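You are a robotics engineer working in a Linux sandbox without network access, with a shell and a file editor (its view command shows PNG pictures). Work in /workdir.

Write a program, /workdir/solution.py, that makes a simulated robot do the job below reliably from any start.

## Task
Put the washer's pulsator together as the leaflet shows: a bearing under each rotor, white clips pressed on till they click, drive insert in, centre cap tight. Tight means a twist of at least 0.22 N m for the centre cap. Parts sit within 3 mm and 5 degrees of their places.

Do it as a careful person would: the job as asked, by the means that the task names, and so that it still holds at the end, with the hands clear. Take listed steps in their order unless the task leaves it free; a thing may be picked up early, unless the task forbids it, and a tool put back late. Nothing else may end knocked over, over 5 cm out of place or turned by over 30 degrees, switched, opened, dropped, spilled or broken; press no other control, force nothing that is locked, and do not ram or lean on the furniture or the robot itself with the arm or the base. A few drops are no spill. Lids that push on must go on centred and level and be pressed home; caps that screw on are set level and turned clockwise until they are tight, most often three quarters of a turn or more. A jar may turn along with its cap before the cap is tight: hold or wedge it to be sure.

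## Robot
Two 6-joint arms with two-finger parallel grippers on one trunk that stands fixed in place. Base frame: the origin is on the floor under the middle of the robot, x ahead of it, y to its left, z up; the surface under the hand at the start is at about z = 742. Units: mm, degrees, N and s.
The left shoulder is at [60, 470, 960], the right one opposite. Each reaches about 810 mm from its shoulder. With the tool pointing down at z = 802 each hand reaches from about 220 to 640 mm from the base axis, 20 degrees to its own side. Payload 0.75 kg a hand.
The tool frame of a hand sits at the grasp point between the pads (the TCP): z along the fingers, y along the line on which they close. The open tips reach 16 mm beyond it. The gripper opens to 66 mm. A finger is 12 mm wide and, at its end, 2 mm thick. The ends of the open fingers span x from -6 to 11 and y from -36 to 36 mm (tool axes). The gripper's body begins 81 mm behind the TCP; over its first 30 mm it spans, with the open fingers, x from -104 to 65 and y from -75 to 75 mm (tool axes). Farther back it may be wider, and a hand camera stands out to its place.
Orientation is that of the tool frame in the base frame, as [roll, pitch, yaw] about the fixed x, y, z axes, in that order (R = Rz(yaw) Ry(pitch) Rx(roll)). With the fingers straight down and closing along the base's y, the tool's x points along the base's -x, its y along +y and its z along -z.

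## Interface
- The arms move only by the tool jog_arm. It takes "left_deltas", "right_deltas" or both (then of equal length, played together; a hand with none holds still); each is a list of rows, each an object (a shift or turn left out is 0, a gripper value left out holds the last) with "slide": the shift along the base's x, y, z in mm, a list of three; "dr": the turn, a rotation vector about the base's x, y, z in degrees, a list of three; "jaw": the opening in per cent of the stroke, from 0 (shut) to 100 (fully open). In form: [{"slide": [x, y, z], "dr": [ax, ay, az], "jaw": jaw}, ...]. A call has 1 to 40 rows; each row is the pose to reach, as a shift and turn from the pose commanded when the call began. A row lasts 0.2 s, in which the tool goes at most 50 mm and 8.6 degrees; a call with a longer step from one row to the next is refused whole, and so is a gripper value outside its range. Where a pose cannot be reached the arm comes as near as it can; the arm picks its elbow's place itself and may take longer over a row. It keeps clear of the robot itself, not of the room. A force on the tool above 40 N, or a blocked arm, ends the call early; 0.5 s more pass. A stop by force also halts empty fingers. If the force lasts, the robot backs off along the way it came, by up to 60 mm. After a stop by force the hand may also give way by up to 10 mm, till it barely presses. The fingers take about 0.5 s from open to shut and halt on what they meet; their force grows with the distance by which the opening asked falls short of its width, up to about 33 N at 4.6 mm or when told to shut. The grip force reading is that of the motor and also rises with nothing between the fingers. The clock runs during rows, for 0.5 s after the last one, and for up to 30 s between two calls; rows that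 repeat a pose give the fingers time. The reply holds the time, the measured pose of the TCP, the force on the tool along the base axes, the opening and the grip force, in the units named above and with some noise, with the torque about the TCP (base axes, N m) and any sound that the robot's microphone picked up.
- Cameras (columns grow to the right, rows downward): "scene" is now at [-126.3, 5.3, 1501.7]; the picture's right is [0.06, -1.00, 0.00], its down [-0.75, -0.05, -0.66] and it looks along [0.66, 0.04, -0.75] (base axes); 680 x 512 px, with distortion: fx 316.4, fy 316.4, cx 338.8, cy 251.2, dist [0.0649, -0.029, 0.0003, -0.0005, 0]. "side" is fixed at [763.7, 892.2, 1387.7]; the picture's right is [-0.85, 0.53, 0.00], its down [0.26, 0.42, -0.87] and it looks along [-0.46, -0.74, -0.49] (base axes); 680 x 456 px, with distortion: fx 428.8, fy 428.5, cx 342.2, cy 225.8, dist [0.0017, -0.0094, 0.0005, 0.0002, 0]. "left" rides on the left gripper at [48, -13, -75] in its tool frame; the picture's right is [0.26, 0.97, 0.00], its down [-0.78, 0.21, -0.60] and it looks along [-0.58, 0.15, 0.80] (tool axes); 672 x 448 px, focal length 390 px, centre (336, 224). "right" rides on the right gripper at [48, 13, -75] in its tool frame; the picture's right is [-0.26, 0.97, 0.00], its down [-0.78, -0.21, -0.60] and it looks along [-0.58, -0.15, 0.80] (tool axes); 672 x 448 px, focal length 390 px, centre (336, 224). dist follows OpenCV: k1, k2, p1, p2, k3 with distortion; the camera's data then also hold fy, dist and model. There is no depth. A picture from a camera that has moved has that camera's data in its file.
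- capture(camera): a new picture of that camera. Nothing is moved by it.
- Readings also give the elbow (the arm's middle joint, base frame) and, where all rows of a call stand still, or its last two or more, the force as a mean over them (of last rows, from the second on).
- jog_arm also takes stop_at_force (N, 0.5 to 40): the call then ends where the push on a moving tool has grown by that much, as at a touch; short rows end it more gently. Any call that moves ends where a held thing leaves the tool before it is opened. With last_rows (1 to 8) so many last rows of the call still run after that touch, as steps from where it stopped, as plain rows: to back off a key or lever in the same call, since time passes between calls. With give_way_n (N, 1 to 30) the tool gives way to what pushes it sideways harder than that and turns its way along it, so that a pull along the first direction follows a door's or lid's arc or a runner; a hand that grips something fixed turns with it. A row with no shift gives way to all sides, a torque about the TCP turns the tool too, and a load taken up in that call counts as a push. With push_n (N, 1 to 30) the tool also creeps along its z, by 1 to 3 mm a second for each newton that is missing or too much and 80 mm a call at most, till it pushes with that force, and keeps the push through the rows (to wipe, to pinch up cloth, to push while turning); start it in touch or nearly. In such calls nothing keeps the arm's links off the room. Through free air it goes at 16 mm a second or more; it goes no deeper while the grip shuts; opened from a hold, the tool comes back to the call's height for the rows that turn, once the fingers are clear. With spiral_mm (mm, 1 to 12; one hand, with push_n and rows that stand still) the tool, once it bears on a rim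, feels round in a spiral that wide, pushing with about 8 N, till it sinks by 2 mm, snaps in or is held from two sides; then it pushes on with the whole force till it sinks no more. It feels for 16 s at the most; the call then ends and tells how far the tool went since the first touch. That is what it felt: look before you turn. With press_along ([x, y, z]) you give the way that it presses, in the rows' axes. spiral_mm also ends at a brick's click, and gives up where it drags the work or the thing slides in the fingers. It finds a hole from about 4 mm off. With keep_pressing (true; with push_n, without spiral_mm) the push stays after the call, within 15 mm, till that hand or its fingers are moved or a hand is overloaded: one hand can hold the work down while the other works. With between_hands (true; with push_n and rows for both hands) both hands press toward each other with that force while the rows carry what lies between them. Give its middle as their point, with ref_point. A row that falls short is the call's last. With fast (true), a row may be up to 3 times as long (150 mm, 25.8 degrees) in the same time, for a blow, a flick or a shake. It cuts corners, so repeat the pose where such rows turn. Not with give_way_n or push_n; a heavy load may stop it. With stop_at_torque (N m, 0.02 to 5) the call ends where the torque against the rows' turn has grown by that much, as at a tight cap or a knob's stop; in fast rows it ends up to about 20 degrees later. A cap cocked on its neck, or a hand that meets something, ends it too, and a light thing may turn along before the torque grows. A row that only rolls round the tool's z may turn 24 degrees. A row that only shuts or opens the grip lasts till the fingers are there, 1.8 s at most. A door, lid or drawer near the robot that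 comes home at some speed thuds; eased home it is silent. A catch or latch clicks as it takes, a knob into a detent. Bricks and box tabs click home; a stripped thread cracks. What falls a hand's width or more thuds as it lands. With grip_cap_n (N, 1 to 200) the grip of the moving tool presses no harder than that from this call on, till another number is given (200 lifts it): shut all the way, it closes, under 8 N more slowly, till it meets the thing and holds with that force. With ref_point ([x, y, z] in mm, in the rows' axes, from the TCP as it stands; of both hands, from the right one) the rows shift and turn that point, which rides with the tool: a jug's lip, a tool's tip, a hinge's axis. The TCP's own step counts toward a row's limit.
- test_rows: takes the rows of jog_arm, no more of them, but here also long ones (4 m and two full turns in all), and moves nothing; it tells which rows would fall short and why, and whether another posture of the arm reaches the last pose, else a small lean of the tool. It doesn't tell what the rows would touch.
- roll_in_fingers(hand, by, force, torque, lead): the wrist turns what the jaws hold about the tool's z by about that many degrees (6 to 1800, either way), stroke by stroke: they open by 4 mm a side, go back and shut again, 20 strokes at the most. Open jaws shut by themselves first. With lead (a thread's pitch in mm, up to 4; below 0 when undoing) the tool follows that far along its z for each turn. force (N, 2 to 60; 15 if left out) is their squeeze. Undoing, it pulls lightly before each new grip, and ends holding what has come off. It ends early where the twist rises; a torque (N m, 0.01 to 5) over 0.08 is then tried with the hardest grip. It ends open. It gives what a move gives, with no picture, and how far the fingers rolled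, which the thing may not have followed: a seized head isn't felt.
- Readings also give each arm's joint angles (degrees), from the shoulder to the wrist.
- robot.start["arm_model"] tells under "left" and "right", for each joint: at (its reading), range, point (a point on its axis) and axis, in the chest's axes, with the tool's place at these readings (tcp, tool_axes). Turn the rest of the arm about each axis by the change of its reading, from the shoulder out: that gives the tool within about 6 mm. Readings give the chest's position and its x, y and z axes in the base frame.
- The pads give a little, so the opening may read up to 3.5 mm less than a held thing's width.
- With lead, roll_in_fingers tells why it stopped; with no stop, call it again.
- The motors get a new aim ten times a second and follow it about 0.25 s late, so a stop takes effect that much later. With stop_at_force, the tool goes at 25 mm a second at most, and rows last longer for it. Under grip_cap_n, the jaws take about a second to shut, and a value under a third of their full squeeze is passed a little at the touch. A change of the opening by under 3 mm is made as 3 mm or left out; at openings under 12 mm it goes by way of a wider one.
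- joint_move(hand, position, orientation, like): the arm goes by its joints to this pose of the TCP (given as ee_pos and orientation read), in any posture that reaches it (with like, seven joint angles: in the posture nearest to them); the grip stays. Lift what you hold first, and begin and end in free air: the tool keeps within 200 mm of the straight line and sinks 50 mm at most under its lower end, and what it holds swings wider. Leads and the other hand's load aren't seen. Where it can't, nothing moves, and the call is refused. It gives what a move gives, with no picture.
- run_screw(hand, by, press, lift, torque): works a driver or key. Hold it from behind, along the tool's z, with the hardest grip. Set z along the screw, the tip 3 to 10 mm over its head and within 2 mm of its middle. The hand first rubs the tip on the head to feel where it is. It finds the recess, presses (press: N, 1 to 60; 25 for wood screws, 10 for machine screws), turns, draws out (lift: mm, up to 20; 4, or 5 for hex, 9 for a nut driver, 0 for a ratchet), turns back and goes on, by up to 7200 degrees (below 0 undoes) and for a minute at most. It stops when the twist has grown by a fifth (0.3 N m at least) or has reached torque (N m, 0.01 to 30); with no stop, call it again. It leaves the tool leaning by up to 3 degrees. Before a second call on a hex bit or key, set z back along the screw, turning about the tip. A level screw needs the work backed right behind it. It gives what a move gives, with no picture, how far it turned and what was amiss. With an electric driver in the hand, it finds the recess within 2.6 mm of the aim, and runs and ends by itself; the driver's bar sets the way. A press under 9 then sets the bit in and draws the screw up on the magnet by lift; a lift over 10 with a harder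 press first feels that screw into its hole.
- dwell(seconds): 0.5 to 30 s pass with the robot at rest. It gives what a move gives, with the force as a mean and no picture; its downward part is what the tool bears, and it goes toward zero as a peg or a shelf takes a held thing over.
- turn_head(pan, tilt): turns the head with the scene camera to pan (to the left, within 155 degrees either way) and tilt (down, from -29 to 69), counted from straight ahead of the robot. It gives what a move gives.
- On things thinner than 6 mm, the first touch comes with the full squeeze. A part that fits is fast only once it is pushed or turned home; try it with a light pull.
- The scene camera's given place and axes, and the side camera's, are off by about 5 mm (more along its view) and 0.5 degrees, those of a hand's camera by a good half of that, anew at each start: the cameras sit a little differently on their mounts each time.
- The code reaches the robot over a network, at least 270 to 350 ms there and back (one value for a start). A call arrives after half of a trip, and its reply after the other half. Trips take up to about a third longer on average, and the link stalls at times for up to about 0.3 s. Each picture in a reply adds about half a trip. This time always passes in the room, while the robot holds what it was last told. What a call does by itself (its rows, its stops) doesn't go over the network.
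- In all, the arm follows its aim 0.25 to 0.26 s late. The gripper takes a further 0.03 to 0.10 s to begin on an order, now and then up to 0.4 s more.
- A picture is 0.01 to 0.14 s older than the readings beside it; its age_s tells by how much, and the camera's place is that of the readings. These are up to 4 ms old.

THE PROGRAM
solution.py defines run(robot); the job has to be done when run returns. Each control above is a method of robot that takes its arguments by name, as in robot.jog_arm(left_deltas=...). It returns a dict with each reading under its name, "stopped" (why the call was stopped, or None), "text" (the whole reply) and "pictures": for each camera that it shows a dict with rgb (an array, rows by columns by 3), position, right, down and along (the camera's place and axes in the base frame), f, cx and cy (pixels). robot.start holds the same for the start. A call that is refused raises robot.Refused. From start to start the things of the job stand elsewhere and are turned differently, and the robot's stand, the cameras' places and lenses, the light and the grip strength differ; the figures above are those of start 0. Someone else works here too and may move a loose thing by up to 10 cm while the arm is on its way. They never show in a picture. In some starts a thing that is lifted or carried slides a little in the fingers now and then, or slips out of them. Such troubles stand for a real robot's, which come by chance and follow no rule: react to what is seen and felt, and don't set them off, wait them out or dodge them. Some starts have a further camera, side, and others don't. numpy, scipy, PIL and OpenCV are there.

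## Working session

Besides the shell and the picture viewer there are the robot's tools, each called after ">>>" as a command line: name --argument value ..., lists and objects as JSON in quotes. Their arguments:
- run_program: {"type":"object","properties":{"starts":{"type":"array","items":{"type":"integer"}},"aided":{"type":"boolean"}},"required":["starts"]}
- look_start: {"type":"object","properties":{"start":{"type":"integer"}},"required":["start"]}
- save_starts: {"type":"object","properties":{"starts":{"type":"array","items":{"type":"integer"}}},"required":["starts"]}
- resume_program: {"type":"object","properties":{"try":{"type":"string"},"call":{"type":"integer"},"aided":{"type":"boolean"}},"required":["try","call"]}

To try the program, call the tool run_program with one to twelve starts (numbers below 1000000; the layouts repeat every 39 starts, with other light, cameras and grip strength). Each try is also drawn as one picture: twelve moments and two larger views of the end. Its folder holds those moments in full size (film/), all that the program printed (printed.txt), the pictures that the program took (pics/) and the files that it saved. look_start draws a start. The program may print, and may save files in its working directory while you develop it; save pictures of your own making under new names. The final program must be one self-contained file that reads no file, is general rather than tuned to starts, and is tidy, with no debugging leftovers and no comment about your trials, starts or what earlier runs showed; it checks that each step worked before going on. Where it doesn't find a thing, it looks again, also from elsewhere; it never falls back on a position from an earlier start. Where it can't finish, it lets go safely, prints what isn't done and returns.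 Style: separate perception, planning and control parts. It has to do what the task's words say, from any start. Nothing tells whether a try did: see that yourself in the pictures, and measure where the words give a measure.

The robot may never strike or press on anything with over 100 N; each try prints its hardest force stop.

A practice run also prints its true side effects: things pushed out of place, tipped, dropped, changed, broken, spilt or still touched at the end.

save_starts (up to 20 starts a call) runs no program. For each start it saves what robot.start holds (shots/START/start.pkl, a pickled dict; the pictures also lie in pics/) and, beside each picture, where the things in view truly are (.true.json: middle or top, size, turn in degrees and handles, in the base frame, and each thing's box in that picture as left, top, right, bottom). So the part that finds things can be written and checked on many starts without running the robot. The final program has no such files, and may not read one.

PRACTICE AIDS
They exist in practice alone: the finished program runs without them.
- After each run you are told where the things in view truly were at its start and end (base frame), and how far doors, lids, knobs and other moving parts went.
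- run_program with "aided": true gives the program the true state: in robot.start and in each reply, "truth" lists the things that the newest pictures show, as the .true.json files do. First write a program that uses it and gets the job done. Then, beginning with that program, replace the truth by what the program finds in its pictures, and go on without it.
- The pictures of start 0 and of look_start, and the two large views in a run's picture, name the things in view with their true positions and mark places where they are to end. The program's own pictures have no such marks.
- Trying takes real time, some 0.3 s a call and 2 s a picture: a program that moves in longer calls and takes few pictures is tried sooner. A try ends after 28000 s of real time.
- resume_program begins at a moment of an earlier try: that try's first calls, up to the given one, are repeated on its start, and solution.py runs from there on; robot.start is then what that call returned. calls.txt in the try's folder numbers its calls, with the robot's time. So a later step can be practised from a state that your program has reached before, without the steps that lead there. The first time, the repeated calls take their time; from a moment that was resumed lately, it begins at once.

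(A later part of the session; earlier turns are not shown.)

```bash
cd /workdir && cat src/40_plan.py src/60_arm.py dev/common.py dev/x8.py
```

```text
# ======================================================================================
# Planning
# ======================================================================================

HAND_CORNERS = np.array([(x, y * mirror, z) for mirror in (1, -1) for x, y, z in (
    (65, 35, -78), (30, 75, -81), (-35, 75, -81), (-104, 35, -103), (-104, 35, -145), (65, 35, -125),
    (35, 75, -125), (-35, 75, -125), (35, 35, -230), (-35, 35, -230))], float)
HAND_FACES = np.unique(ConvexHull(HAND_CORNERS).equations.round(4), axis=0)
TRAVEL_LEVEL = 85.0
STAND_OFF = 40.0


def straight_path(start, goal, step):
    shift, turn = start.gap_to(goal)
    count = int(max(shift / step, turn / min(7.0, step)) - 0.01) + 1
    return [start.toward(goal, (i + 1) / count) for i in range(count)]


def fixed_obstacles():
    """Points of the disc's frame on disc, pegs, ribs, board's edge, and on what stands at the back of the bench."""
    along = np.arange(38.0, 136.0, 4.0)
    rib = np.vstack([np.column_stack([along, np.full(len(along), y), np.interp(along, (38, 115, 135), (6, 23, 14))])
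                     for y in (-4, 4)])
    depth, width = BOARD_HALF
    edge = ([(x, y, BOARD_TOP) for x in (-depth, depth) for y in np.arange(-width, width, 5)]
            + [(x, y, BOARD_TOP) for y in (-width, width) for x in np.arange(-depth, depth, 5)])
    leaflet = [(238 + 0.4 * up, y, BENCH_TOP + up) for up in range(0, 281, 28) for y in range(-240, 241, 40)]
    laundry = [(x, y, BENCH_TOP + 65) for x in (240, 280, 320) for y in range(-600, 601, 40) if abs(y) > 250]
    return np.vstack([circle(DISC_RADIUS, 0.0, 160), circle(21, HUB_TOP, 24), edge, leaflet, laundry]
                     + [rib @ rot(Z * angle).T for angle in (60, 180, 300)]
                     + [peg + circle(4, z, 4) for peg in PEGS for z in (15, PEG_SHOULDER, PEG_TOP)])


class Room:
    """What a hand has to keep clear of."""

    FIXED = fixed_obstacles()
    ROBOT = np.vstack([[(x, y, 835) for x in (130, 182) for y in range(-600, 601, 30)]]
                      + [SHOULDER[side] + circle(85, -60.0, 16) for side in SIDES])

    def __init__(self, disc, parts):
        self.disc, self.to_disc, self.parts = disc, disc.inverse(), parts
        self.points = np.vstack([disc @ self.FIXED, self.ROBOT] + [part.hull() for part in parts])

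    def clearance(self, tool, opening):
        """Free space around the fingers and around the rest of the hand."""
        points = tool.inverse() @ self.points[((self.points - tool.p) ** 2).sum(1) < 250 ** 2]
        near = points[points[:, 2] > -81]
        near[:, 1] = np.abs(near[:, 1])
        fingers = outside_finger(near, 1, opening).max(1).min(initial=50)
        body = (points @ HAND_FACES[:, :3].T + HAND_FACES[:, 3]).max(1).min(initial=50)
        corners = self.to_disc @ (tool @ HAND_CORNERS)
        return fingers, min(body, (corners[:, 2] - ground_level(corners, 8.0)).min())

    def crowding(self, tool, opening):
        """Cost of a pose for its nearness to things."""
        fingers, body = self.clearance(tool, opening)
        if fingers < 1.5 or body < 6:
            return np.inf
        return max(0, 6 - fingers) ** 2 / 10 + max(0, 20 - body) ** 2 / 150


def strain(side, tool, pressing=False):
    """Cost of a pose for its nearness to the ends of the arm's reach and of its joints."""
    reach = stretch(side, tool)
    if reach > 590:
        return np.inf
    q = inverse(side, tool)
    spare = np.array([((64 if pressing else 67.5) - q[1]) / 8, (168 - q[2]) / 25, (120 - abs(q[3])) / 50,
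                      (q[4] - 16) / 20, (119 - q[4]) / 10, (166 - abs(q[5])) / 5, (590 - reach) / 35])
    return np.inf if spare.min() < 0 else float((np.maximum(1 - spare, 0) ** 2).sum())


def grip_on(kind, lean):
    """The tool's pose in the frame of a part that it holds with the fingers closing along y."""
    axes = hand_axes(0, lean)
    return Pose(Z * kind.grip_level - axes @ FINGERTIPS, axes)


def holds(room, side, kind, pose, spare, leans, pressing=False):
    """The cheapest way to hold a part at a pose, for each grip (lean, turn from the flats): its cost and spin."""
    best = {}
    for lean in leans:
        grip = grip_on(kind, lean)
        for spin in range(0, 360, 30 if kind.six_sided else 10):
            tool = pose.spun(spin) @ grip
            if tool.axis[2] > -0.5:
                continue
            cost = strain(side, tool, pressing)
            if cost < np.inf:
                cost += strain(side, tool.shifted(Z * 50)) / 4 + room.crowding(tool, min(STROKE, kind.grip_width + spare))
                cost += 12 * tool.R[2, 1] ** 2
            key = (lean, spin % 60 if kind.six_sided else 0)
            if cost < best.get(key, (np.inf,))[0]:
                best[key] = (cost, spin)
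    return best


@dataclass
class Transfer:
    """One pick and place: the tool's pose in the part's frame, and that frame at the start and the end."""

    cost: float
    side: str
    grip: Pose
    start: Pose
    end: Pose


LEANS = range(-45, 51, 5)


def plan_transfer(room, side, kind, start, end, leans=LEANS, pressing=False):
    """The cheapest transfer of a part by one arm, or None."""
    taking = holds(room, side, kind, start, 14, leans)
    leaving = holds(room, side, kind, end, 9, {lean for lean, _ in taking}, pressing)
    options = []
    for (lean, off_flats), (cost, end_spin) in leaving.items():
        if (lean, off_flats) in taking:
            more, spin = taking[lean, off_flats]
            cost += more + ((lean + 12) / 35) ** 2 + off_flats / 15
            options.append(Transfer(cost, side, Pose().spun(spin) @ grip_on(kind, lean), start, end.spun(end_spin - spin)))
    return min(options, key=lambda option: option.cost, default=None)


def plan_view(room, side, point, distance, sight=None, near=None):
    """A pose from which the hand's camera sees a point, if it can along that line of sight; or None.

    near is a set of joint angles that it is to stay close to.
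    """
    sight = -Z if sight is None else unit(sight)
    mirror = 1 if side == "right" else -1
    eye, along = np.array([48, 13 * mirror, -75]), unit([-0.5, -0.14 * mirror, 0.85])
    best = (np.inf, None)
    for facing in range(0, 360, 15):
        for lean in range(-65, 41, 15):
            axes = hand_axes(facing, lean)
            for farther in (0, 70, 140):
                tool = Pose(point - axes @ (eye + along * (distance + farther)), axes)
                cost = (angle_between(axes @ along, sight) / 20) ** 2 + farther / 50
                if cost < best[0] and (tool @ FINGERTIPS)[2] > room.disc.p[2] + 20:
                    cost += strain(side, tool) / 2
                    if near is not None:
                        cost += norm(inverse(side, tool) - near) / 400
                    if cost < best[0] and min(room.clearance(tool, STROKE)) > 25:
                        best = (cost, tool)
    return best[1]


def plan_travel(room, side, start, goal):
    """Poses, one a row, that lead up from the start, across by the joints and down to the goal."""
    def raised(pose, more=0.0):
        pose = pose.shifted(Z * max(0, room.disc.p[2] + TRAVEL_LEVEL + more - (pose @ FINGERTIPS)[2]))
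        wrist = pose.p - pose.axis * HAND - SHOULDER[side]
        return pose.shifted(-unit(wrist) * max(0, norm(wrist) - 594))

    high_start, high_goal = raised(start), raised(goal)
    first, last = inverse(side, high_start), inverse(side, high_goal)
    best = (-np.inf, None)
    for tuck in (0, 50, 100, 160):
        across = [high_start]
        for share in np.linspace(0, 1, int(np.abs(last - first).sum()) + 2):
            pose = forward(side, first + share * (last - first))
            bulge = tuck * np.sin(np.pi * share)
            pose = raised(pose.shifted(-rot(Z * heading(pose.p - SHOULDER[side]))[:, 0] * bulge), bulge / 2)
            shift, turn = across[-1].gap_to(pose)
            if shift > 28 or turn > 6.8:
                across.append(pose)
        free = min((min(room.clearance(pose, STROKE)) for pose in across[1:]), default=50)
        if free > best[0] + 2:
            best = (free, across[1:])
        if free > 28:
            break
    return straight_path(start, high_start, 20) + best[1] + [high_goal] * 2 + straight_path(high_goal, goal, 15)


# ======================================================================================
# Control
# ======================================================================================

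class Trouble(Exception):
    """A step did not work."""


class Link:
    """The line to the robot; keeps its newest readings."""

    def __init__(self, robot):
        self.robot = robot
        self.readings = robot.start

    def call(self, name, **arguments):
        try:
            reply = getattr(self.robot, name)(**arguments)
        except self.robot.Refused as refusal:
            raise Trouble(f"{name} was refused: {refusal}") from refusal
        if "left_ee_pos" in reply:
            self.readings = reply
        return reply

    def view(self, camera):
        return View(self.call("capture", camera=camera)["pictures"][camera])

    def read_pose(self, side):
        roll, pitch, yaw = self.readings[f"{side}_orientation"]
        return Pose(self.readings[f"{side}_ee_pos"], rot(Z * yaw) @ rot(Y * pitch) @ rot(X * roll))


def joint_friction(side, q):
    """How far each joint sags from its command, and how far friction holds it back when it moves."""
    tool, jac = forward(side, q, with_jacobian=True)
    upper, fore = np.sin(np.radians([q[1] + UPPER_ARM_CRANK, q[1] + q[2]]))
    load = upper + 0.83 * fore + 0.18 * (rot(-Z * q[0]) @ tool.axis)[0]
    sag = np.array([0, load, 0.27 * fore, -0.6 * jac[2, 3] / HAND, 0.07 - 0.33 * jac[2, 4] / HAND, 0])
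    return sag, np.array([0.13, 0.46 + 0.48 * abs(load), 0.35, 0.12, 0.16, 0.12])


class Arm:
    """Moves one arm through true (calibrated) tool poses, leading its joints by their sag and friction."""

    STIFFNESS = np.array([43.0, 265.0, 227.0, 78.0, 37.0, 10.4]) * 1000    # N mm per radian
    ROW_SHIFT, ROW_TURN, ROWS = 48.0, 8.3, 40

    def __init__(self, link, side, calibration):
        self.link, self.side, self.calibration = link, side, calibration
        self.q = self._joints_at(link.read_pose(side))
        self._start_afresh()

    errors = property(lambda self: self.calibration.errors[self.side])
    pose = property(lambda self: self.errors.tool(self.q))
    target = property(lambda self: self.errors.tool(self.planned))
    opening = property(lambda self: self.link.readings[f"{self.side}_finger_gap"])
    force = property(lambda self: np.array(self.link.readings.get(f"{self.side}_mean force")
                                           or self.link.readings[f"{self.side}_force"]))
    torque = property(lambda self: np.array(self.link.readings[f"{self.side}_torque"]))

    def _start_afresh(self):
        """Guesses the command from the readings; the next free move corrects the guess in full."""
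        self.planned = self.turning_point = self.q
        self.way = np.zeros(6)
        self.aim = self._aim_for(self.q)
        self.trim_gain = 1.0

    def _joints_at(self, read):
        """The joint readings, sharpened by the finer reading of the tool's pose."""
        q = np.delete(np.array(self.link.readings[f"{self.side}_joint angles"], float), 2)
        q *= (-1, 1, 1, -1, 1, -1) if self.side == "left" else 1
        tool, jac = forward(self.side, q, with_jacobian=True)
        jac[:3] = np.radians(jac[:3])
        miss = np.r_[read.p - tool.p, rotvec(read.R @ tool.R.T)]
        return q + np.linalg.solve(jac.T @ jac + np.eye(6), jac.T @ miss)

    def look(self):
        """A picture from the hand's camera, with the camera's calibrated pose."""
        view = self.link.view(self.side)
        self.q = self._joints_at(view.pose @ self.errors.given_mount.inverse())
        return View(view.picture, self.pose @ self.errors.mount, self.pose, self.opening)

    def _send(self, aims, opening=None, **options):
        """Plays commanded poses."""
        steps, last = [], self.aim
        for aim in aims:
            shift, turn = last.gap_to(aim)
            count = int(max(shift / self.ROW_SHIFT, turn / self.ROW_TURN)) + 1
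            steps += [last.toward(aim, (i + 1) / count) for i in range(count)]
            last = aim
        jaw = {} if opening is None else {"jaw": float(np.clip(100 * opening / STROKE, 0, 100))}
        for first in range(0, len(steps), self.ROWS):
            batch = steps[first:first + self.ROWS]
            rows = [{"slide": (step.p - self.aim.p).tolist(), "dr": rotvec(step.R @ self.aim.R.T).tolist(), **jaw}
                    for step in batch]
            stopped = self.link.call("jog_arm", **{f"{self.side}_deltas": rows}, **options)["stopped"]
            self.aim, self.q = batch[-1], self._joints_at(self.link.read_pose(self.side))
            if stopped:
                self._start_afresh()
                raise Trouble(f"the {self.side} arm stopped: {stopped}")

    def _aim_for(self, q, push=np.zeros(3)):
        """The command that brings the joints to q against their friction and, there, exerts a push (N)."""
        sag, friction = joint_friction(self.side, q)
        tool, jac = forward(self.side, q + self.errors.offsets(q), with_jacobian=True)
        wind = np.degrees(jac.T @ np.r_[push, np.cross(tool.R @ FINGERTIPS, push)] / self.STIFFNESS)
        return forward(self.side, q - sag + self.way * friction + wind)

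    def follow(self, poses, opening=None, trim=np.eye(3), rest=2, push=np.zeros(3), **options):
        """Passes through the poses, one a row.

        trim projects the miss at the end onto the directions in which nothing holds the tool up:
        in those, the miss is the command's own error, and later moves make up for it.
        """
        aims = []
        for pose in poses:
            q = self.errors.readings(pose)
            travel, way = q - self.turning_point, self.way
            self.way = np.where(np.abs(travel) > 0.2 * joint_friction(self.side, q)[1], np.sign(travel), way)
            self.turning_point = np.where(travel * self.way > 0, q, self.turning_point)
            if (way != self.way)[1:3].any() and not aims:
                aims.append(self._aim_for(self.planned, push))
            aims.append(self._aim_for(q, push))
            self.planned = q
        self._send(aims + aims[-1:] * rest, opening, **options)
        if trim is not None:
            self.aim = Pose(self.aim.p + self.trim_gain * trim @ (self.pose.p - self.target.p),
                            rot(self.trim_gain ** 2 * rotvec(self.pose.R @ self.target.R.T)) @ self.aim.R)
            self.trim_gain = max(0.4, 0.6 * self.trim_gain)

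    def line(self, goal, step=20.0, **options):
        """Moves straight to a pose."""
        self.follow(straight_path(self.target, goal, step), **options)

    def creep(self, goal, step=3.0, give=4.0, **options):
        """Moves straight to a pose, a short step a call; returns False if the tool is held up on the way."""
        way = unit(goal.p - self.target.p)
        for pose in straight_path(self.target, goal, step):
            self.follow([pose], **options)
            if (pose.p - self.pose.p) @ way > give:
                return False
        return True

    def press(self, push, rows=3):
        """Builds up a push (N) at the present target."""
        aim = self._aim_for(self.planned, push)
        self._send([self.aim.toward(aim, (i + 1) / rows) for i in range(rows)] + [aim] * 2)

    def set_opening(self, opening, rest=1, **options):
        self._send([self.aim] * (1 + rest), opening, **options)


import pickle, time
np.set_printoptions(suppress=True,linewidth=200,precision=2)
LOG=open('log.txt','w'); DUMP=open('D.pkl','wb'); G={'n':0,'truth':None,'t':0}
def log(*a): print(f"{G['n']:4d}",*[round(x,2) if isinstance(x,float) else x for x in a],file=LOG,flush=True)
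def dump(**k): pickle.dump(dict(n=G['n'],**{a:(b.p,b.R) if isinstance(b,Pose) else b for a,b in k.items()}),DUMP); DUMP.flush()
def _wrap():
    call,look=Link.call,Arm.look
    def c(self,name,**k):
        G['n']+=1; r=call(self,name,**k)
        if name=='capture': G['truth']=r.get('truth')
        else:
            G['t']=r.get('t',G['t'])
            extra=[l for l in r['text'].split('\n') if l and not l.startswith(('left_','right_','chest','head','t:')) and 'joints allow' not in l]
            if extra: log('  !!',extra)
        return r
    def l(self):
        v=look(self); v.n=G['n']
        dump(tag='look',side=self.side,q=self.q,pic={k:x for k,x in v.picture.items() if k!='rgb'},cam=v.pose,tool=v.tool,gap=v.opening,truth=G['truth'],disc=self.calibration.disc); return v
    Link.call,Arm.look=c,l
_wrap()
NAMES={'rotor bearing':BEARING,'small rotor':ROTOR,'rotor clip':CLIP,'drive insert':INSERT,'centre cap':CAP}
def true_near(kind,p):
    l=[t for t in G['truth'] or [] if NAMES.get(t['name']) is kind]
    if not l: return None
    t=min(l,key=lambda t:norm(t['centre']-p)); return t['centre'],t['yaw'],t.get('tilt',0),t['foot_top_z']
PARK={s:Pose(SHOULDER[s]*[1,1.12,1]+[190,0,10],hand_axes(0,0)) for s in SIDES}
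LEVEL=np.diag([1.,1,0])
def run(robot):
    link=Link(robot)
    cal=Calibration({s:link.read_pose(s).inverse()@View(robot.start['pictures'][s]).pose for s in SIDES})
    arms={s:Arm(link,s,cal) for s in SIDES}
    for s in SIDES: arms[s].follow(plan_travel(Room(Pose([1500,0,850]),[]),s,arms[s].pose,PARK[s]))
    cal.rough_disc=cal.disc=spot_disc(link.view('scene'),780.); T=G['truth']; parts=[]; cur=[None]
    def room(but=None): return Room(cal.disc,[p for p in parts if p is not but])
    def go(a,g,**k):
        if cur[0] not in (None,a): b=cur[0]; b.follow(plan_travel(room(),b.side,b.target,PARK[b.side]))
        cur[0]=a; a.follow(plan_travel(room(),a.side,a.target,g),**k)
    def sight(a,v,doubt=15,add=True):
        c=camera_over_disc(v,cal.disc,doubt)
        if c is None: log('no sighting'); return cal.disc
        d=v.pose@c.inverse(); log('sight',d.p-cal.disc.p,rotvec(d.R@cal.disc.R.T))
        if add: cal.sightings.append((a.side,a.q,c)); cal.solve()
        return d
    for s in SIDES:
        a=arms[s]; az=heading(cal.disc.p-SHOULDER[s]); V=[]
        for k,(daz,lean,dist) in enumerate([(-150,-15,330),(-150,-30,220),(-70,0,230),(0,15,260),(70,0,230),(150,-60,420),(150,-30,200)]):
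            R=hand_axes(az+daz,lean); m=a.errors.mount
            g=Pose(cal.disc.p-R@m.axis*dist-R@m.p,R); g.p[2]=max(g.p[2],cal.disc.p[2]+90)
            while stretch(s,g)>580: g=g.shifted(-rot(Z*az)[:,0]*5)
            go(a,g,rest=3); v=a.look(); V.append(v); sight(a,v,60 if k<2 else 30)
        cal.fingertips[s]=find_fingertips(V); cal.solve(); log(cal.disc.p,cal.errors[s].values)
    b=[t for t in T if t['name']=='pulsator parts board'][0]; td=Pose(b['centre'][:2]+[b['foot_top_z'][0]+40],rot(Z*(b['yaw']+90))); log('true disc',td.p)
    parts+=[Part(NAMES[t['name']],cal.disc@td.inverse()@Pose(t['centre'],rot(Z*(t['yaw']+30)))) for t in T if t['name'] in NAMES and not t.get('tilt')]
    def st(a,tag): log(tag,'miss',a.pose.p-a.target.p,rotvec(a.pose.R@a.target.R.T),'F',a.force,'T',a.torque,'gap',a.opening)
    def rel(ps,ref): d=ref.inverse()@ps; return np.r_[d.p,rotvec(d.R)]
    def inhand(a,kind,held):
        v=a.look(); e=v.tool@held; ps=kind.outline.fit([v],e,e,(1.5,.5,1.5,1,3,1),v.tool.R); log('inhand',ps.p-e.p,rotvec(ps.R@e.R.T),kind.outline.match(v,ps),'at',cal.disc.inverse()@ps.p,true_near(kind,ps.p)); dump(tag='fit',kind=kind.name,pose=ps,what='hand'); return v,v.tool.inverse()@ps
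    def fetch(kind,seat,mouth):
        part=min((p for p in parts if p.kind is kind and norm((p.pose.p-cal.disc.p)[:2])>140),key=lambda p:abs(p.pose.p[0]-450))
        tr=min(filter(None,(plan_transfer(room(part),s,kind,part.pose,cal.disc@Pose(seat),pressing=kind is CLIP) for s in SIDES)),key=lambda t:t.cost); a=arms[tr.side]
        log('=====',kind.name,tr.side,tr.cost,'lean',np.degrees(np.arcsin(-tr.grip.R[2,0])))
        g=part.pose@tr.grip; go(a,g.shifted(-g.axis*STAND_OFF),opening=66,rest=3); v=a.look()
        e=part.pose; ps=kind.outline.fit([v],kind.outline.slide(v,[e],12)[0],e,(30,30,1.5,.1,.1,5 if kind.six_sided else .01)); log('seen',ps.p-e.p,kind.outline.match(v,ps))
        if kind.outline.match(v,ps)[0]<.6: parts.remove(part); return fetch(kind,seat,mouth)
        g=ps@tr.grip; a.line(g.shifted(-g.axis*10),step=10,opening=kind.grip_width+14); a.creep(g,step=3.5); st(a,'at grip'); v=a.look()
        e=ps; ps=kind.outline.fit([v],e,e,(3,3,1,.1,.1,5 if kind.six_sided else .01)); log('seen',ps.p-e.p,kind.outline.match(v,ps)); dump(tag='fit',kind=kind.name,pose=ps,what='pre')
        a.set_opening(0,rest=2); st(a,'shut'); held=a.pose.inverse()@ps; held.p[1]=0; log('held',rel(held,tr.grip.inverse()))
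        inhand(a,kind,held); a.line(a.target.shifted(Z*25),step=6); v,held=inhand(a,kind,held)
        end=cal.disc.inverse()@tr.end; up=mouth+kind.height/2-seat[2]
        go(a,cal.disc@end.shifted(Z*(up+12))@held.inverse()); v,held=inhand(a,kind,held); d=sight(a,v,add=False)
        at=lambda h:d@end.shifted(Z*h)@held.inverse()
        def where(tag): log(tag,'part',(d.inverse()@a.pose@held).p-end.p*[1,1,0]-Z*kind.height/2,'lag',a.pose.p-a.target.p,'F',a.force,'T',a.torque,a.opening)
        for h in (9,6,3,1): a.follow([at(up+h)]); where('above')
        for h in np.arange(up-2,-14,-3):
            a.follow([at(h)],trim=None); where('in')
            if (a.pose.p-a.target.p)[2]>4: break
        part.pose=a.pose@held; inhand(a,kind,held)
        return a,part,held,where,d
    def leave(a,part):
        kind=part.kind; a.line(a.pose,trim=None); a.set_opening(kind.grip_width+9,rest=2); a.line(a.target.shifted(-a.pose.axis*20+Z*20),step=10); a.set_opening(66,rest=2); v=a.look()
        e=Pose(part.pose.p,swing(part.pose.axis,Z)@part.pose.R); ps=kind.outline.fit([v],e,e,(3,3,5,1,1,1)); d=sight(a,v,add=False); dump(tag='fit',kind=kind.name,pose=ps,what='done')
        log('left at',d.inverse()@ps.p-Z*kind.height/2,kind.outline.match(v,ps),true_near(kind,ps.p))
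    def job(kind,seat,mouth):
        a,part,held,where,d=fetch(kind,np.array(seat,float),mouth)
        if kind is CLIP:
            a.line(a.pose,trim=None)
            for f in (5,10,15,20,25,30): a.press(-Z*f); where(f'press {f}')
            inhand(a,kind,held)
        if kind is INSERT:
            a.line(a.pose,trim=None)
            for f in (5,10): a.press(-Z*f); where(f'press {f}')
        if kind is CAP:
            leave(a,part); best=None
            for lean in range(-45,46,5):
                ok=np.array([strain(a.side,part.pose.spun(x)@grip_on(CAP,lean))<np.inf and room(part).crowding(part.pose.spun(x)@grip_on(CAP,lean),66)<np.inf for x in range(0,360,5)]*2)
                for i in range(72):
                    n=0
                    while n<19 and ok[i+n]: n+=1
                    if best is None or n-abs(lean)/6>best[0]: best=(n-abs(lean)/6,lean,i*5,(n-1)*5)
            _,lean,lo,span=best; log('turn plan',best); c=Pose([*d.p[:2],part.pose.p[2]],swing(part.pose.axis,Z)@part.pose.R); tool=lambda x:c.spun(x)@grip_on(CAP,lean)
            go(a,tool(lo+span).shifted(Z*35)); a.line(tool(lo+span).shifted(Z*6),step=8); a.creep(tool(lo+span)); tot=0; done=False
            while tot<900 and not done:
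                a.set_opening(0,rest=2); st(a,'shut')
                for x in np.arange(lo+span-10,lo-.1,-10):
                    a.follow([tool(x+5),tool(x)],trim=None,push=-Z*4); tot+=10; st(a,f'turn {tot}')
                    if abs(a.torque[2])>.5: done=True; break
                a.look(); log(true_near(CAP,c.p)); c.p[2]=(a.pose@grip_on(CAP,lean).inverse()).p[2]
                a.line(a.pose,trim=None); a.set_opening(66,rest=2)
                if not done: a.follow([tool(x) for x in np.arange(lo,lo+span+.1,5)])
        leave(a,part)
    for args in ((INSERT,(0,0,12),HUB_TOP),(CAP,(0,0,20),26),(BEARING,PEGS[1]+Z*4,PEG_TOP),(ROTOR,PEGS[1]+Z*19,PEG_TOP),(CLIP,PEGS[1]+Z*37,PEG_TOP)):
        try: job(*args)
        except Trouble as e:
            log('TROUBLE',e); a=cur[0]; a.set_opening(66); a.line(a.pose.shifted(Z*60))
```

```bash
cd /workdir && cat src/*.py dev/common.py dev/x8.py > solution.py && python -c "import ast;ast.parse(open('solution.py').read())" && ls runs
```

```text
002_start1
004_start0
005_start6
006_start0
006_start3
007_start21
007_start33
007_start35
007_start4
008_start21
008_start4
009_start21
009_start33
009_start35
009_start4
010_start0
010_start14
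010_start17
010_start2
011_start4
012_start21
012_start4
```

>>> run_program --starts '[4,11,29]' --aided true

```text
start 4: the program crashed; ended at 90 s after 32 calls; force stops 0; side effects: none; picture: runs/013_start4/film.png
truly, at the start (base frame, mm): rotor bearing middle [440.0, 233.0, 762.0], turned -102.0 degrees; small rotor middle [683.0, 390.0, 765.0], turned -37.0 degrees; rotor bearing middle [528.0, 214.0, 762.0], turned -102.0 degrees; small rotor middle [552.0, 327.0, 765.0], turned -85.0 degrees; rotor bearing middle [616.0, 196.0, 762.0], turned -102.0 degrees; small rotor middle [635.0, 297.0, 765.0], turned 36.0 degrees; drive insert middle [264.0, -210.0, 756.0], turned -151.0 degrees; rotor clip middle [366.0, -229.0, 761.0], turned -142.0 degrees; rotor clip middle [400.0, -175.0, 761.0], turned -155.0 degrees; rotor clip middle [548.0, -272.0, 761.0], turned 113.0 degrees; centre cap middle [459.0, -205.0, 770.0], turned 134.0 degrees; pulsator disc middle [494.0, 2.0, 787.0], turned -102.0 degrees; pulsator parts board middle [494.0, 2.0, 755.0], turned -102.0 degrees
truly, at the end (base frame, mm): rotor bearing middle [440.0, 233.0, 762.0], turned -102.0 degrees; small rotor middle [683.0, 390.0, 765.0], turned -37.0 degrees; rotor bearing middle [528.0, 214.0, 762.0], turned -102.0 degrees; small rotor middle [552.0, 327.0, 765.0], turned -85.0 degrees; rotor bearing middle [616.0, 196.0, 762.0], turned -102.0 degrees; small rotor middle [635.0, 297.0, 765.0], turned 36.0 degrees; drive insert middle [264.0, -210.0, 756.0], turned -151.0 degrees; rotor clip middle [366.0, -229.0, 761.0], turned -142.0 degrees; rotor clip middle [400.0, -175.0, 761.0], turned -155.0 degrees; rotor clip middle [548.0, -272.0, 761.0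], turned 113.0 degrees; centre cap middle [459.0, -205.0, 770.0], turned 134.0 degrees; pulsator disc middle [494.0, 2.0, 787.0], turned -102.0 degrees; pulsator parts board middle [494.0, 2.0, 755.0], turned -102.0 degrees; pulsator leaflet middle [789.0, -64.0, 875.0], turned -101.0 degrees; teal t-shirt middle [693.0, -406.0, 771.0], its own corners (two of the hem, then the upper outer ends) [[749.0, -402.0, 744.0], [724.0, -461.0, 743.0], [680.0, -505.0, 744.0], [652.0, -381.0, 743.0]], the middle of its top edge [686.0, -460.0, 769.0], 21% lying open
Traceback (most recent call last):
  File "solution.py", line 957, in run
    b=[t for t in T if t['name']=='pulsator parts board'][0]; td=Pose(b['centre'][:2]+[b['foot_top_z'][0]+40],rot(Z*(b['yaw']+90))); log('true disc',td.p)
      ~~~~~~~~~~~~~~~~~~~~~~~~~~~~~~~~~~~~~~~~~~~~~~~~~~~^^^
IndexError: list index out of range

start 11: the program crashed; ended at 93 s after 32 calls; force stops 0; side effects: none; picture: runs/013_start11/film.png
truly, at the start (base frame, mm): rotor bearing middle [358.0, 274.0, 758.0], turned -86.0 degrees; small rotor middle [385.0, 386.0, 761.0], turned -101.0 degrees; rotor bearing middle [448.0, 280.0, 758.0], turned -86.0 degrees; small rotor middle [480.0, 442.0, 761.0], turned -91.0 degrees; rotor bearing middle [538.0, 286.0, 758.0], turned -86.0 degrees; small rotor middle [590.0, 385.0, 761.0], turned 55.0 degrees; drive insert middle [526.0, -297.0, 764.0], turned -72.0 degrees; rotor clip middle [556.0, -181.0, 757.0], turned 84.0 degrees; rotor clip middle [564.0, -95.0, 757.0], turned -9.0 degrees; rotor clip middle [310.0, -147.0, 745.0], turned 59.0 degrees; centre cap middle [610.0, -287.0, 766.0], turned 65.0 degrees; pulsator disc middle [473.0, 66.0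, 783.0], turned -86.0 degrees; pulsator parts board middle [473.0, 66.0, 751.0], turned -86.0 degrees
truly, at the end (base frame, mm): rotor bearing middle [358.0, 274.0, 758.0], turned -86.0 degrees; small rotor middle [385.0, 386.0, 761.0], turned -101.0 degrees; rotor bearing middle [448.0, 280.0, 758.0], turned -86.0 degrees; small rotor middle [480.0, 442.0, 761.0], turned -91.0 degrees; rotor bearing middle [538.0, 286.0, 758.0], turned -86.0 degrees; small rotor middle [590.0, 385.0, 761.0], turned 55.0 degrees; drive insert middle [526.0, -297.0, 764.0], turned -72.0 degrees; rotor clip middle [556.0, -181.0, 757.0], turned 84.0 degrees; rotor clip middle [564.0, -95.0, 757.0], turned -9.0 degrees; rotor clip middle [310.0, -147.0, 745.0], turned 59.0 degrees; centre cap middle [610.0, -287.0, 766.0], turned 65.0 degrees; pulsator disc middle [473.0, 66.0, 783.0], turned -86.0 degrees; pulsator parts board middle [473.0, 66.0, 751.0], turned -86.0 degrees; pulsator leaflet middle [773.0, 81.0, 871.0], turned -93.0 degrees; teal t-shirt middle [776.0, -272.0, 767.0], its own corners (two of the hem, then the upper outer ends) [[829.0, -252.0, 740.0], [821.0, -316.0, 739.0], [790.0, -371.0, 740.0], [729.0, -259.0, 739.0]], the middle of its top edge [784.0, -326.0, 765.0], 21% lying open
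Traceback (most recent call last):
  File "solution.py", line 957, in run
    b=[t for t in T if t['name']=='pulsator parts board'][0]; td=Pose(b['centre'][:2]+[b['foot_top_z'][0]+40],rot(Z*(b['yaw']+90))); log('true disc',td.p)
      ~~~~~~~~~~~~~~~~~~~~~~~~~~~~~~~~~~~~~~~~~~~~~~~~~~~^^^
IndexError: list index out of range

start 29: the program crashed; ended at 93 s after 32 calls; force stops 0; side effects: none; picture: runs/013_start29/film.png
truly, at the start (base frame, mm): rotor bearing middle [310.0, 239.0, 765.0], turned -84.0 degrees; small rotor middle [447.0, 454.0, 768.0], turned 46.0 degrees; rotor bearing middle [399.0, 248.0, 765.0], turned -84.0 degrees; small rotor middle [249.0, 436.0, 768.0], turned -152.0 degrees; rotor bearing middle [488.0, 258.0, 765.0], turned -84.0 degrees; small rotor middle [573.0, 281.0, 766.0], turned -174.0 degrees; drive insert middle [587.0, -145.0, 771.0], turned 136.0 degrees; rotor clip middle [497.0, -393.0, 755.0], turned 174.0 degrees; rotor clip middle [512.0, -151.0, 763.0], turned 30.0 degrees; rotor clip middle [608.0, -193.0, 763.0], turned -98.0 degrees; centre cap middle [327.0, -366.0, 772.0], turned 175.0 degrees; pulsator disc middle [433.0, 36.0, 790.0], turned -84.0 degrees; pulsator parts board middle [433.0, 36.0, 758.0], turned -84.0 degrees
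truly, at the end (base frame, mm): rotor bearing middle [310.0, 239.0, 765.0], turned -84.0 degrees; small rotor middle [447.0, 454.0, 768.0], turned 46.0 degrees; rotor bearing middle [399.0, 248.0, 765.0], turned -84.0 degrees; small rotor middle [249.0, 436.0, 768.0], turned -152.0 degrees; rotor bearing middle [488.0, 258.0, 765.0], turned -84.0 degrees; small rotor middle [573.0, 281.0, 766.0], turned -174.0 degrees; drive insert middle [587.0, -145.0, 771.0], turned 136.0 degrees; rotor clip middle [512.0, -151.0, 763.0], turned 30.0 degrees; centre cap middle [327.0, -366.0, 772.0], turned 175.0 degrees; pulsator disc middle [433.0, 36.0, 790.0], turned -84.0 degrees; pulsator parts board middle [433.0, 36.0, 758.0], turned -84.0 degrees; pulsator leaflet middle [761.0, 67.0, 878.0], turned -77.0 degrees
Traceback (most recent call last):
  File "solution.py", line 957, in run
    b=[t for t in T if t['name']=='pulsator parts board'][0]; td=Pose(b['centre'][:2]+[b['foot_top_z'][0]+40],rot(Z*(b['yaw']+90))); log('true disc',td.p)
      ~~~~~~~~~~~~~~~~~~~~~~~~~~~~~~~~~~~~~~~~~~~~~~~~~~~^^^
IndexError: list index out of range
```

```bash
cd /workdir && cat runs/013_start4/log.txt | head -40; python - <<'E'
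import pickle
f=open('runs/013_start4/D.pkl','rb')
while 1:
    try: d=pickle.load(f)
    except EOFError: break
    print(d['n'],[t['name'] for t in d['truth'] or []])
print(d['truth'][:2])
E
cat dev/truth.py; ls shots/4 shots/4/pics
```

```text
   5 sight [ 2.61 -9.79  3.33] [-1.03 -0.36  0.04]
   7 sight [-2.14  0.1  -0.02] [-0.21  0.04 -0.1 ]
   9 sight [ 1.94  2.66 -0.64] [ 0.51 -0.01  0.02]
  11 sight [-0.21  0.4  -0.33] [ 0.05 -0.05  0.02]
  13 sight [ 0.29 -0.   -0.15] [ 0.09 -0.15 -0.03]
  15 sight [ 0.05 -0.97  1.68] [-0.2   0.07 -0.1 ]
  17 sight [0.28 0.35 0.21] [-0.04 -0.01  0.05]
  17 [495.1    4.94 780.31] [ 0.23  0.02 -0.13  0.3   0.55  1.38 -0.17  0.35 -0.68 -1.29  1.41  0.1  -0.3   0.03]
  20 sight [  6.31 -15.01  -3.72] [-3.58 -1.37  4.34]
  22 sight [ 0.88 -1.52  0.52] [ 0.13 -0.09 -0.15]
  24 sight [-2.11  1.72 -1.76] [-0.15  0.41 -0.07]
  26 sight [-0.25 -0.47  0.04] [-0.16 -0.01 -0.15]
  28 sight [-0.31  1.36  0.66] [-0.04 -0.02  0.05]
  30 sight [-0.23 -1.87 -0.88] [-0.2  -0.1  -0.27]
  32 sight [ 0.54 -0.17 -0.52] [-0.12 -0.09 -0.06]
  32 [496.79   7.66 780.58] [-0.07 -0.51  0.32  2.28 -2.34  4.2   0.41 -0.15 -1.46 -1.37  2.07  0.13 -0.18  0.04]
5 ['rotor bearing', 'small rotor', 'rotor bearing', 'small rotor', 'rotor bearing', 'small rotor', 'drive insert', 'rotor clip', 'rotor clip', 'rotor clip', 'centre cap', 'pulsator disc', 'pulsator parts board', 'pulsator leaflet']
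7 ['rotor bearing', 'small rotor', 'rotor bearing', 'small rotor', 'rotor bearing', 'small rotor', 'drive insert', 'rotor clip', 'rotor clip', 'rotor clip', 'centre cap', 'pulsator disc', 'pulsator parts board', 'pulsator leaflet']
9 ['rotor bearing', 'small rotor', 'rotor bearing', 'small rotor', 'rotor bearing', 'small rotor', 'drive insert', 'rotor clip', 'rotor clip', 'rotor clip', 'centre cap', 'pulsator disc', 'pulsator parts board', 'pulsator leaflet']
11 ['rotor bearing', 'small rotor', 'rotor bearing', 'small rotor', 'rotor bearing', 'small rotor', 'drive insert', 'rotor clip', 'rotor clip', 'rotor clip', 'centre cap', 'pulsator disc', 'pulsator parts board', 'pulsator leaflet']
13 ['rotor bearing', 'small rotor', 'rotor bearing', 'small rotor', 'rotor bearing', 'small rotor', 'drive insert', 'rotor clip', 'rotor clip', 'rotor clip', 'centre cap', 'pulsator disc', 'pulsator parts board', 'pulsator leaflet']
15 ['rotor bearing', 'small rotor', 'rotor bearing', 'small rotor', 'rotor bearing', 'small rotor', 'drive insert', 'rotor clip', 'rotor clip', 'rotor clip', 'centre cap', 'pulsator disc', 'pulsator parts board', 'pulsator leaflet']
17 ['rotor bearing', 'small rotor', 'rotor bearing', 'small rotor', 'rotor bearing', 'small rotor', 'drive insert', 'rotor clip', 'rotor clip', 'rotor clip', 'centre cap', 'pulsator disc', 'pulsator parts board', 'pulsator leaflet']
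20 ['rotor bearing', 'small rotor', 'rotor bearing', 'small rotor', 'rotor bearing', 'small rotor', 'drive insert', 'rotor clip', 'rotor clip', 'rotor clip', 'centre cap', 'pulsator disc', 'pulsator parts board', 'pulsator leaflet']
22 ['rotor bearing', 'small rotor', 'rotor bearing', 'small rotor', 'rotor bearing', 'small rotor', 'drive insert', 'rotor clip', 'rotor clip', 'rotor clip', 'centre cap', 'pulsator disc', 'pulsator parts board', 'pulsator leaflet']
24 ['rotor bearing', 'small rotor', 'rotor bearing', 'small rotor', 'rotor bearing', 'small rotor', 'drive insert', 'rotor clip', 'rotor clip', 'rotor clip', 'centre cap', 'pulsator disc', 'pulsator parts board', 'pulsator leaflet']
26 ['rotor bearing', 'small rotor', 'rotor bearing', 'small rotor', 'rotor bearing', 'small rotor', 'drive insert', 'rotor clip', 'rotor clip', 'rotor clip', 'centre cap', 'pulsator disc', 'pulsator parts board', 'pulsator leaflet']
28 ['rotor bearing', 'small rotor', 'rotor bearing', 'small rotor', 'rotor bearing', 'small rotor', 'drive insert', 'rotor clip', 'rotor clip', 'rotor clip', 'centre cap', 'pulsator disc', 'pulsator parts board', 'pulsator leaflet', 'teal t-shirt']
30 ['rotor bearing', 'small rotor', 'rotor bearing', 'small rotor', 'rotor bearing', 'small rotor', 'drive insert', 'rotor clip', 'rotor clip', 'rotor clip', 'centre cap', 'pulsator disc', 'pulsator parts board']
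32 ['rotor bearing', 'small rotor', 'rotor bearing', 'small rotor', 'rotor bearing', 'small rotor', 'drive insert', 'rotor clip', 'rotor clip', 'rotor clip', 'centre cap', 'pulsator disc', 'pulsator parts board', 'pulsator leaflet', 'teal t-shirt']
[{'name': 'rotor bearing', 'centre': [440.0, 233.0, 762.0], 'size': [26.0, 26.0, 8.0], 'yaw': -102.0, 'tilt': 0, 'foot_top_z': [758.0, 766.0]}, {'name': 'small rotor', 'centre': [683.0, 390.0, 765.0], 'size': [56.0, 56.0, 22.0], 'yaw': -37.0, 'tilt': 0, 'foot_top_z': [754.0, 776.0]}]
import json,glob
def truth(n):
    T={}
    for f in glob.glob(f'/workdir/shots/{n}/pics/*.true.json'):
        j=json.load(open(f)); j=j if isinstance(j,list) else j.get('things',j)
        for t in j: T[(t['name'],tuple(t.get('centre',[0])))]=t
    return list(T.values())
shots/4:
pics
start.pkl

shots/4/pics:
000_left.json
000_left.png
000_left.true.json
000_right.json
000_right.png
000_right.true.json
000_scene.json
000_scene.png
000_scene.true.json
000_side.json
000_side.png
000_side.true.json
```

```bash
cd /workdir && ls runs/013_start4/pics | head; cat runs/013_start4/calls.txt | cut -c1-200 | head -8
```

```text
000_left.json
000_left.png
000_right.json
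000_right.png
000_scene.json
000_scene.png
000_side.json
000_side.png
004_scene.json
004_scene.png
1 3.3 s jog_arm
2 8.7 s jog_arm
3 9.0 s capture
4 17.6 s jog_arm
5 17.9 s capture
6 21.2 s jog_arm
7 21.5 s capture
8 26.5 s jog_arm
```

View /workdir/runs/013_start4/film.png

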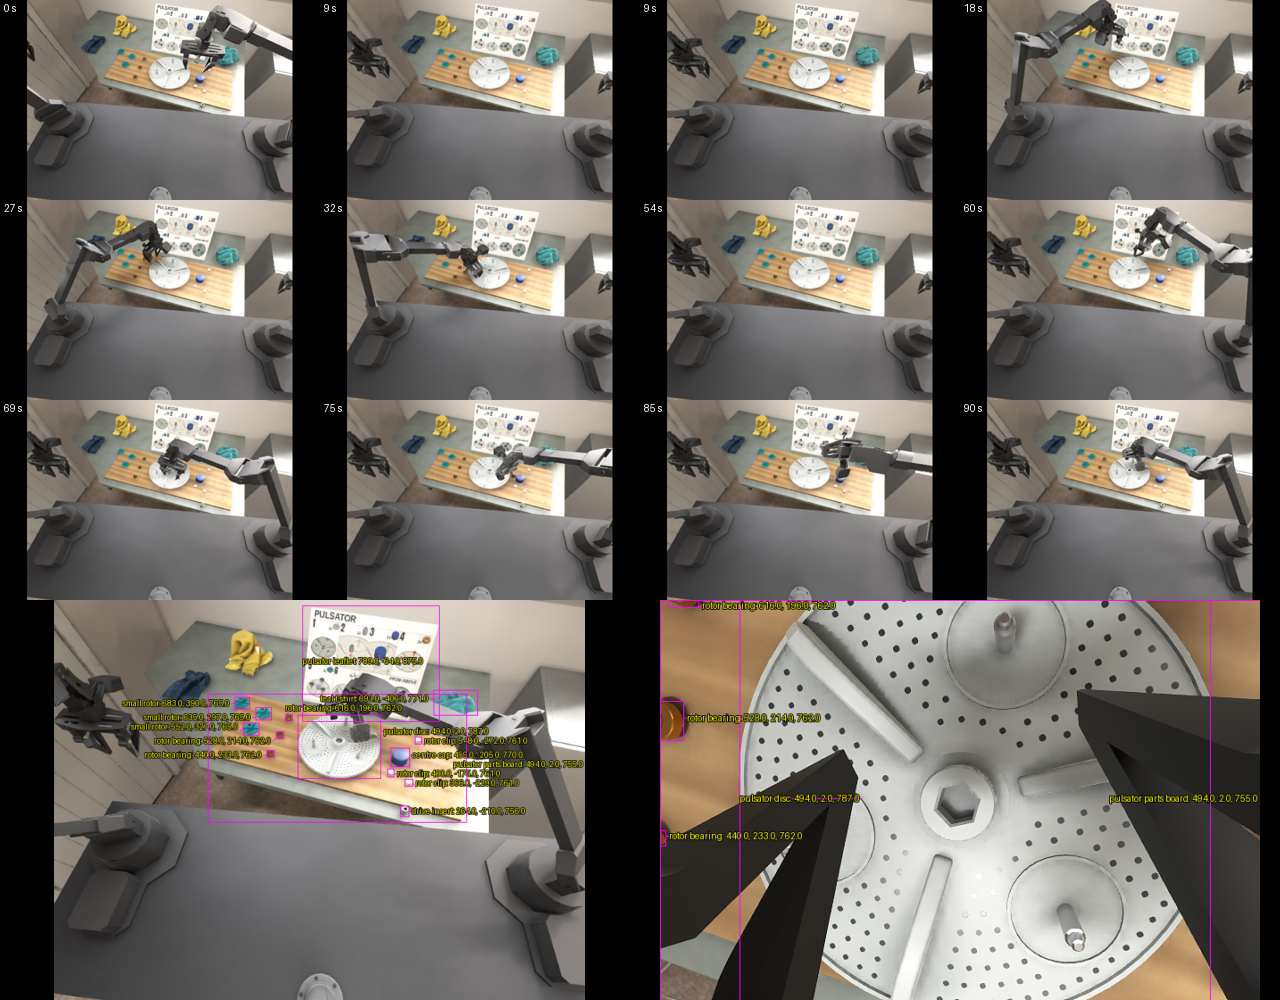

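```bash
cd /workdir && sed -i "s/    b=\[t for t in T if/    log([t['name'] for t in T]); T=G['truth']; b=[t for t in T if/" dev/x8.py && cat src/*.py dev/common.py dev/x8.py > solution.py
```

```text
(no output)
```

>>> run_program --starts '[4,11]' --aided true

```text
start 4: the program crashed; ended at 542 s after 291 calls; force stops 0; side effects: none; picture: runs/014_start4/film.png
truly, at the start (base frame, mm): rotor bearing middle [440.0, 233.0, 762.0], turned -102.0 degrees; small rotor middle [683.0, 390.0, 765.0], turned -37.0 degrees; rotor bearing middle [528.0, 214.0, 762.0], turned -102.0 degrees; small rotor middle [552.0, 327.0, 765.0], turned -85.0 degrees; rotor bearing middle [616.0, 196.0, 762.0], turned -102.0 degrees; small rotor middle [635.0, 297.0, 765.0], turned 36.0 degrees; drive insert middle [264.0, -210.0, 756.0], turned -151.0 degrees; rotor clip middle [366.0, -229.0, 761.0], turned -142.0 degrees; rotor clip middle [400.0, -175.0, 761.0], turned -155.0 degrees; rotor clip middle [548.0, -272.0, 761.0], turned 113.0 degrees; centre cap middle [459.0, -205.0, 770.0], turned 134.0 degrees; pulsator disc middle [494.0, 2.0, 787.0], turned -102.0 degrees; pulsator parts board middle [494.0, 2.0, 755.0], turned -102.0 degrees
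truly, at the end (base frame, mm): rotor bearing middle [465.0, 83.0, 814.0], turned 47.0 degrees; small rotor middle [682.0, 389.0, 765.0], turned -37.0 degrees; rotor bearing middle [527.0, 213.0, 762.0], turned -102.0 degrees; small rotor middle [466.0, 83.0, 829.0], turned 29.0 degrees; rotor bearing middle [615.0, 195.0, 762.0], turned -102.0 degrees; small rotor middle [635.0, 296.0, 765.0], turned 36.0 degrees; drive insert middle [492.0, 1.0, 794.0], turned 138.0 degrees; rotor clip middle [365.0, -230.0, 761.0], turned -142.0 degrees; rotor clip middle [399.0, -176.0, 761.0], turned -155.0 degrees; rotor clip middle [547.0, -273.0, 761.0], turned 113.0 degrees; centre cap middle [492.0, 0.0, 799.0], turned 2.0 degrees; pulsator disc middle [492.0, 0.0, 787.0], turned -102.0 degrees; pulsator parts board middle [493.0, 1.0, 755.0], turned -102.0 degrees; pulsator leaflet middle [789.0, -64.0, 875.0], turned -101.0 degrees
Traceback (most recent call last):
  File "solution.py", line 1017, in run
    try: job(*args)
         ~~~^^^^^^^
  File "solution.py", line 989, in job
    a,part,held,where,d=fetch(kind,np.array(seat,float),mouth)
                        ~~~~~^^^^^^^^^^^^^^^^^^^^^^^^^^^^^^^^^
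  File "solution.py", line 965, in fetch
    tr=min(filter(None,(plan_transfer(room(part),s,kind,part.pose,cal.disc@Pose(seat),pressing=kind is CLIP) for s in SIDES)),key=lambda t:t.cost); a=arms[tr.side]
ValueError: min() iterable argument is empty

start 11: the program crashed; ended at 605 s after 301 calls; force stops 0; side effects: none; picture: runs/014_start11/film.png
truly, at the start (base frame, mm): rotor bearing middle [358.0, 274.0, 758.0], turned -86.0 degrees; small rotor middle [385.0, 386.0, 761.0], turned -101.0 degrees; rotor bearing middle [448.0, 280.0, 758.0], turned -86.0 degrees; small rotor middle [480.0, 442.0, 761.0], turned -91.0 degrees; rotor bearing middle [538.0, 286.0, 758.0], turned -86.0 degrees; small rotor middle [590.0, 385.0, 761.0], turned 55.0 degrees; drive insert middle [526.0, -297.0, 764.0], turned -72.0 degrees; rotor clip middle [556.0, -181.0, 757.0], turned 84.0 degrees; rotor clip middle [564.0, -95.0, 757.0], turned -9.0 degrees; rotor clip middle [310.0, -147.0, 745.0], turned 59.0 degrees; centre cap middle [610.0, -287.0, 766.0], turned 65.0 degrees; pulsator disc middle [473.0, 66.0, 783.0], turned -86.0 degrees; pulsator parts board middle [473.0, 66.0, 751.0], turned -86.0 degrees
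truly, at the end (base frame, mm): rotor bearing middle [357.0, 272.0, 758.0], turned -86.0 degrees; small rotor middle [383.0, 384.0, 761.0], turned -101.0 degrees; rotor bearing middle [422.0, 136.0, 810.0], turned -25.0 degrees; small rotor middle [422.0, 136.0, 825.0], turned -146.0 degrees; rotor bearing middle [536.0, 284.0, 758.0], turned -86.0 degrees; small rotor middle [589.0, 383.0, 761.0], turned 55.0 degrees; drive insert middle [472.0, 63.0, 790.0], turned 34.0 degrees; rotor clip middle [554.0, -183.0, 757.0], turned 84.0 degrees; rotor clip middle [562.0, -97.0, 757.0], turned -9.0 degrees; rotor clip middle [310.0, -147.0, 745.0], turned 59.0 degrees; centre cap middle [471.0, 63.0, 795.0], turned -8.0 degrees; pulsator disc middle [471.0, 63.0, 783.0], turned -86.0 degrees; pulsator parts board middle [471.0, 64.0, 751.0], turned -86.0 degrees; pulsator leaflet middle [773.0, 81.0, 871.0], turned -93.0 degrees
Traceback (most recent call last):
  File "solution.py", line 1017, in run
    try: job(*args)
         ~~~^^^^^^^
  File "solution.py", line 989, in job
    a,part,held,where,d=fetch(kind,np.array(seat,float),mouth)
                        ~~~~~^^^^^^^^^^^^^^^^^^^^^^^^^^^^^^^^^
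  File "solution.py", line 965, in fetch
    tr=min(filter(None,(plan_transfer(room(part),s,kind,part.pose,cal.disc@Pose(seat),pressing=kind is CLIP) for s in SIDES)),key=lambda t:t.cost); a=arms[tr.side]
ValueError: min() iterable argument is empty
```

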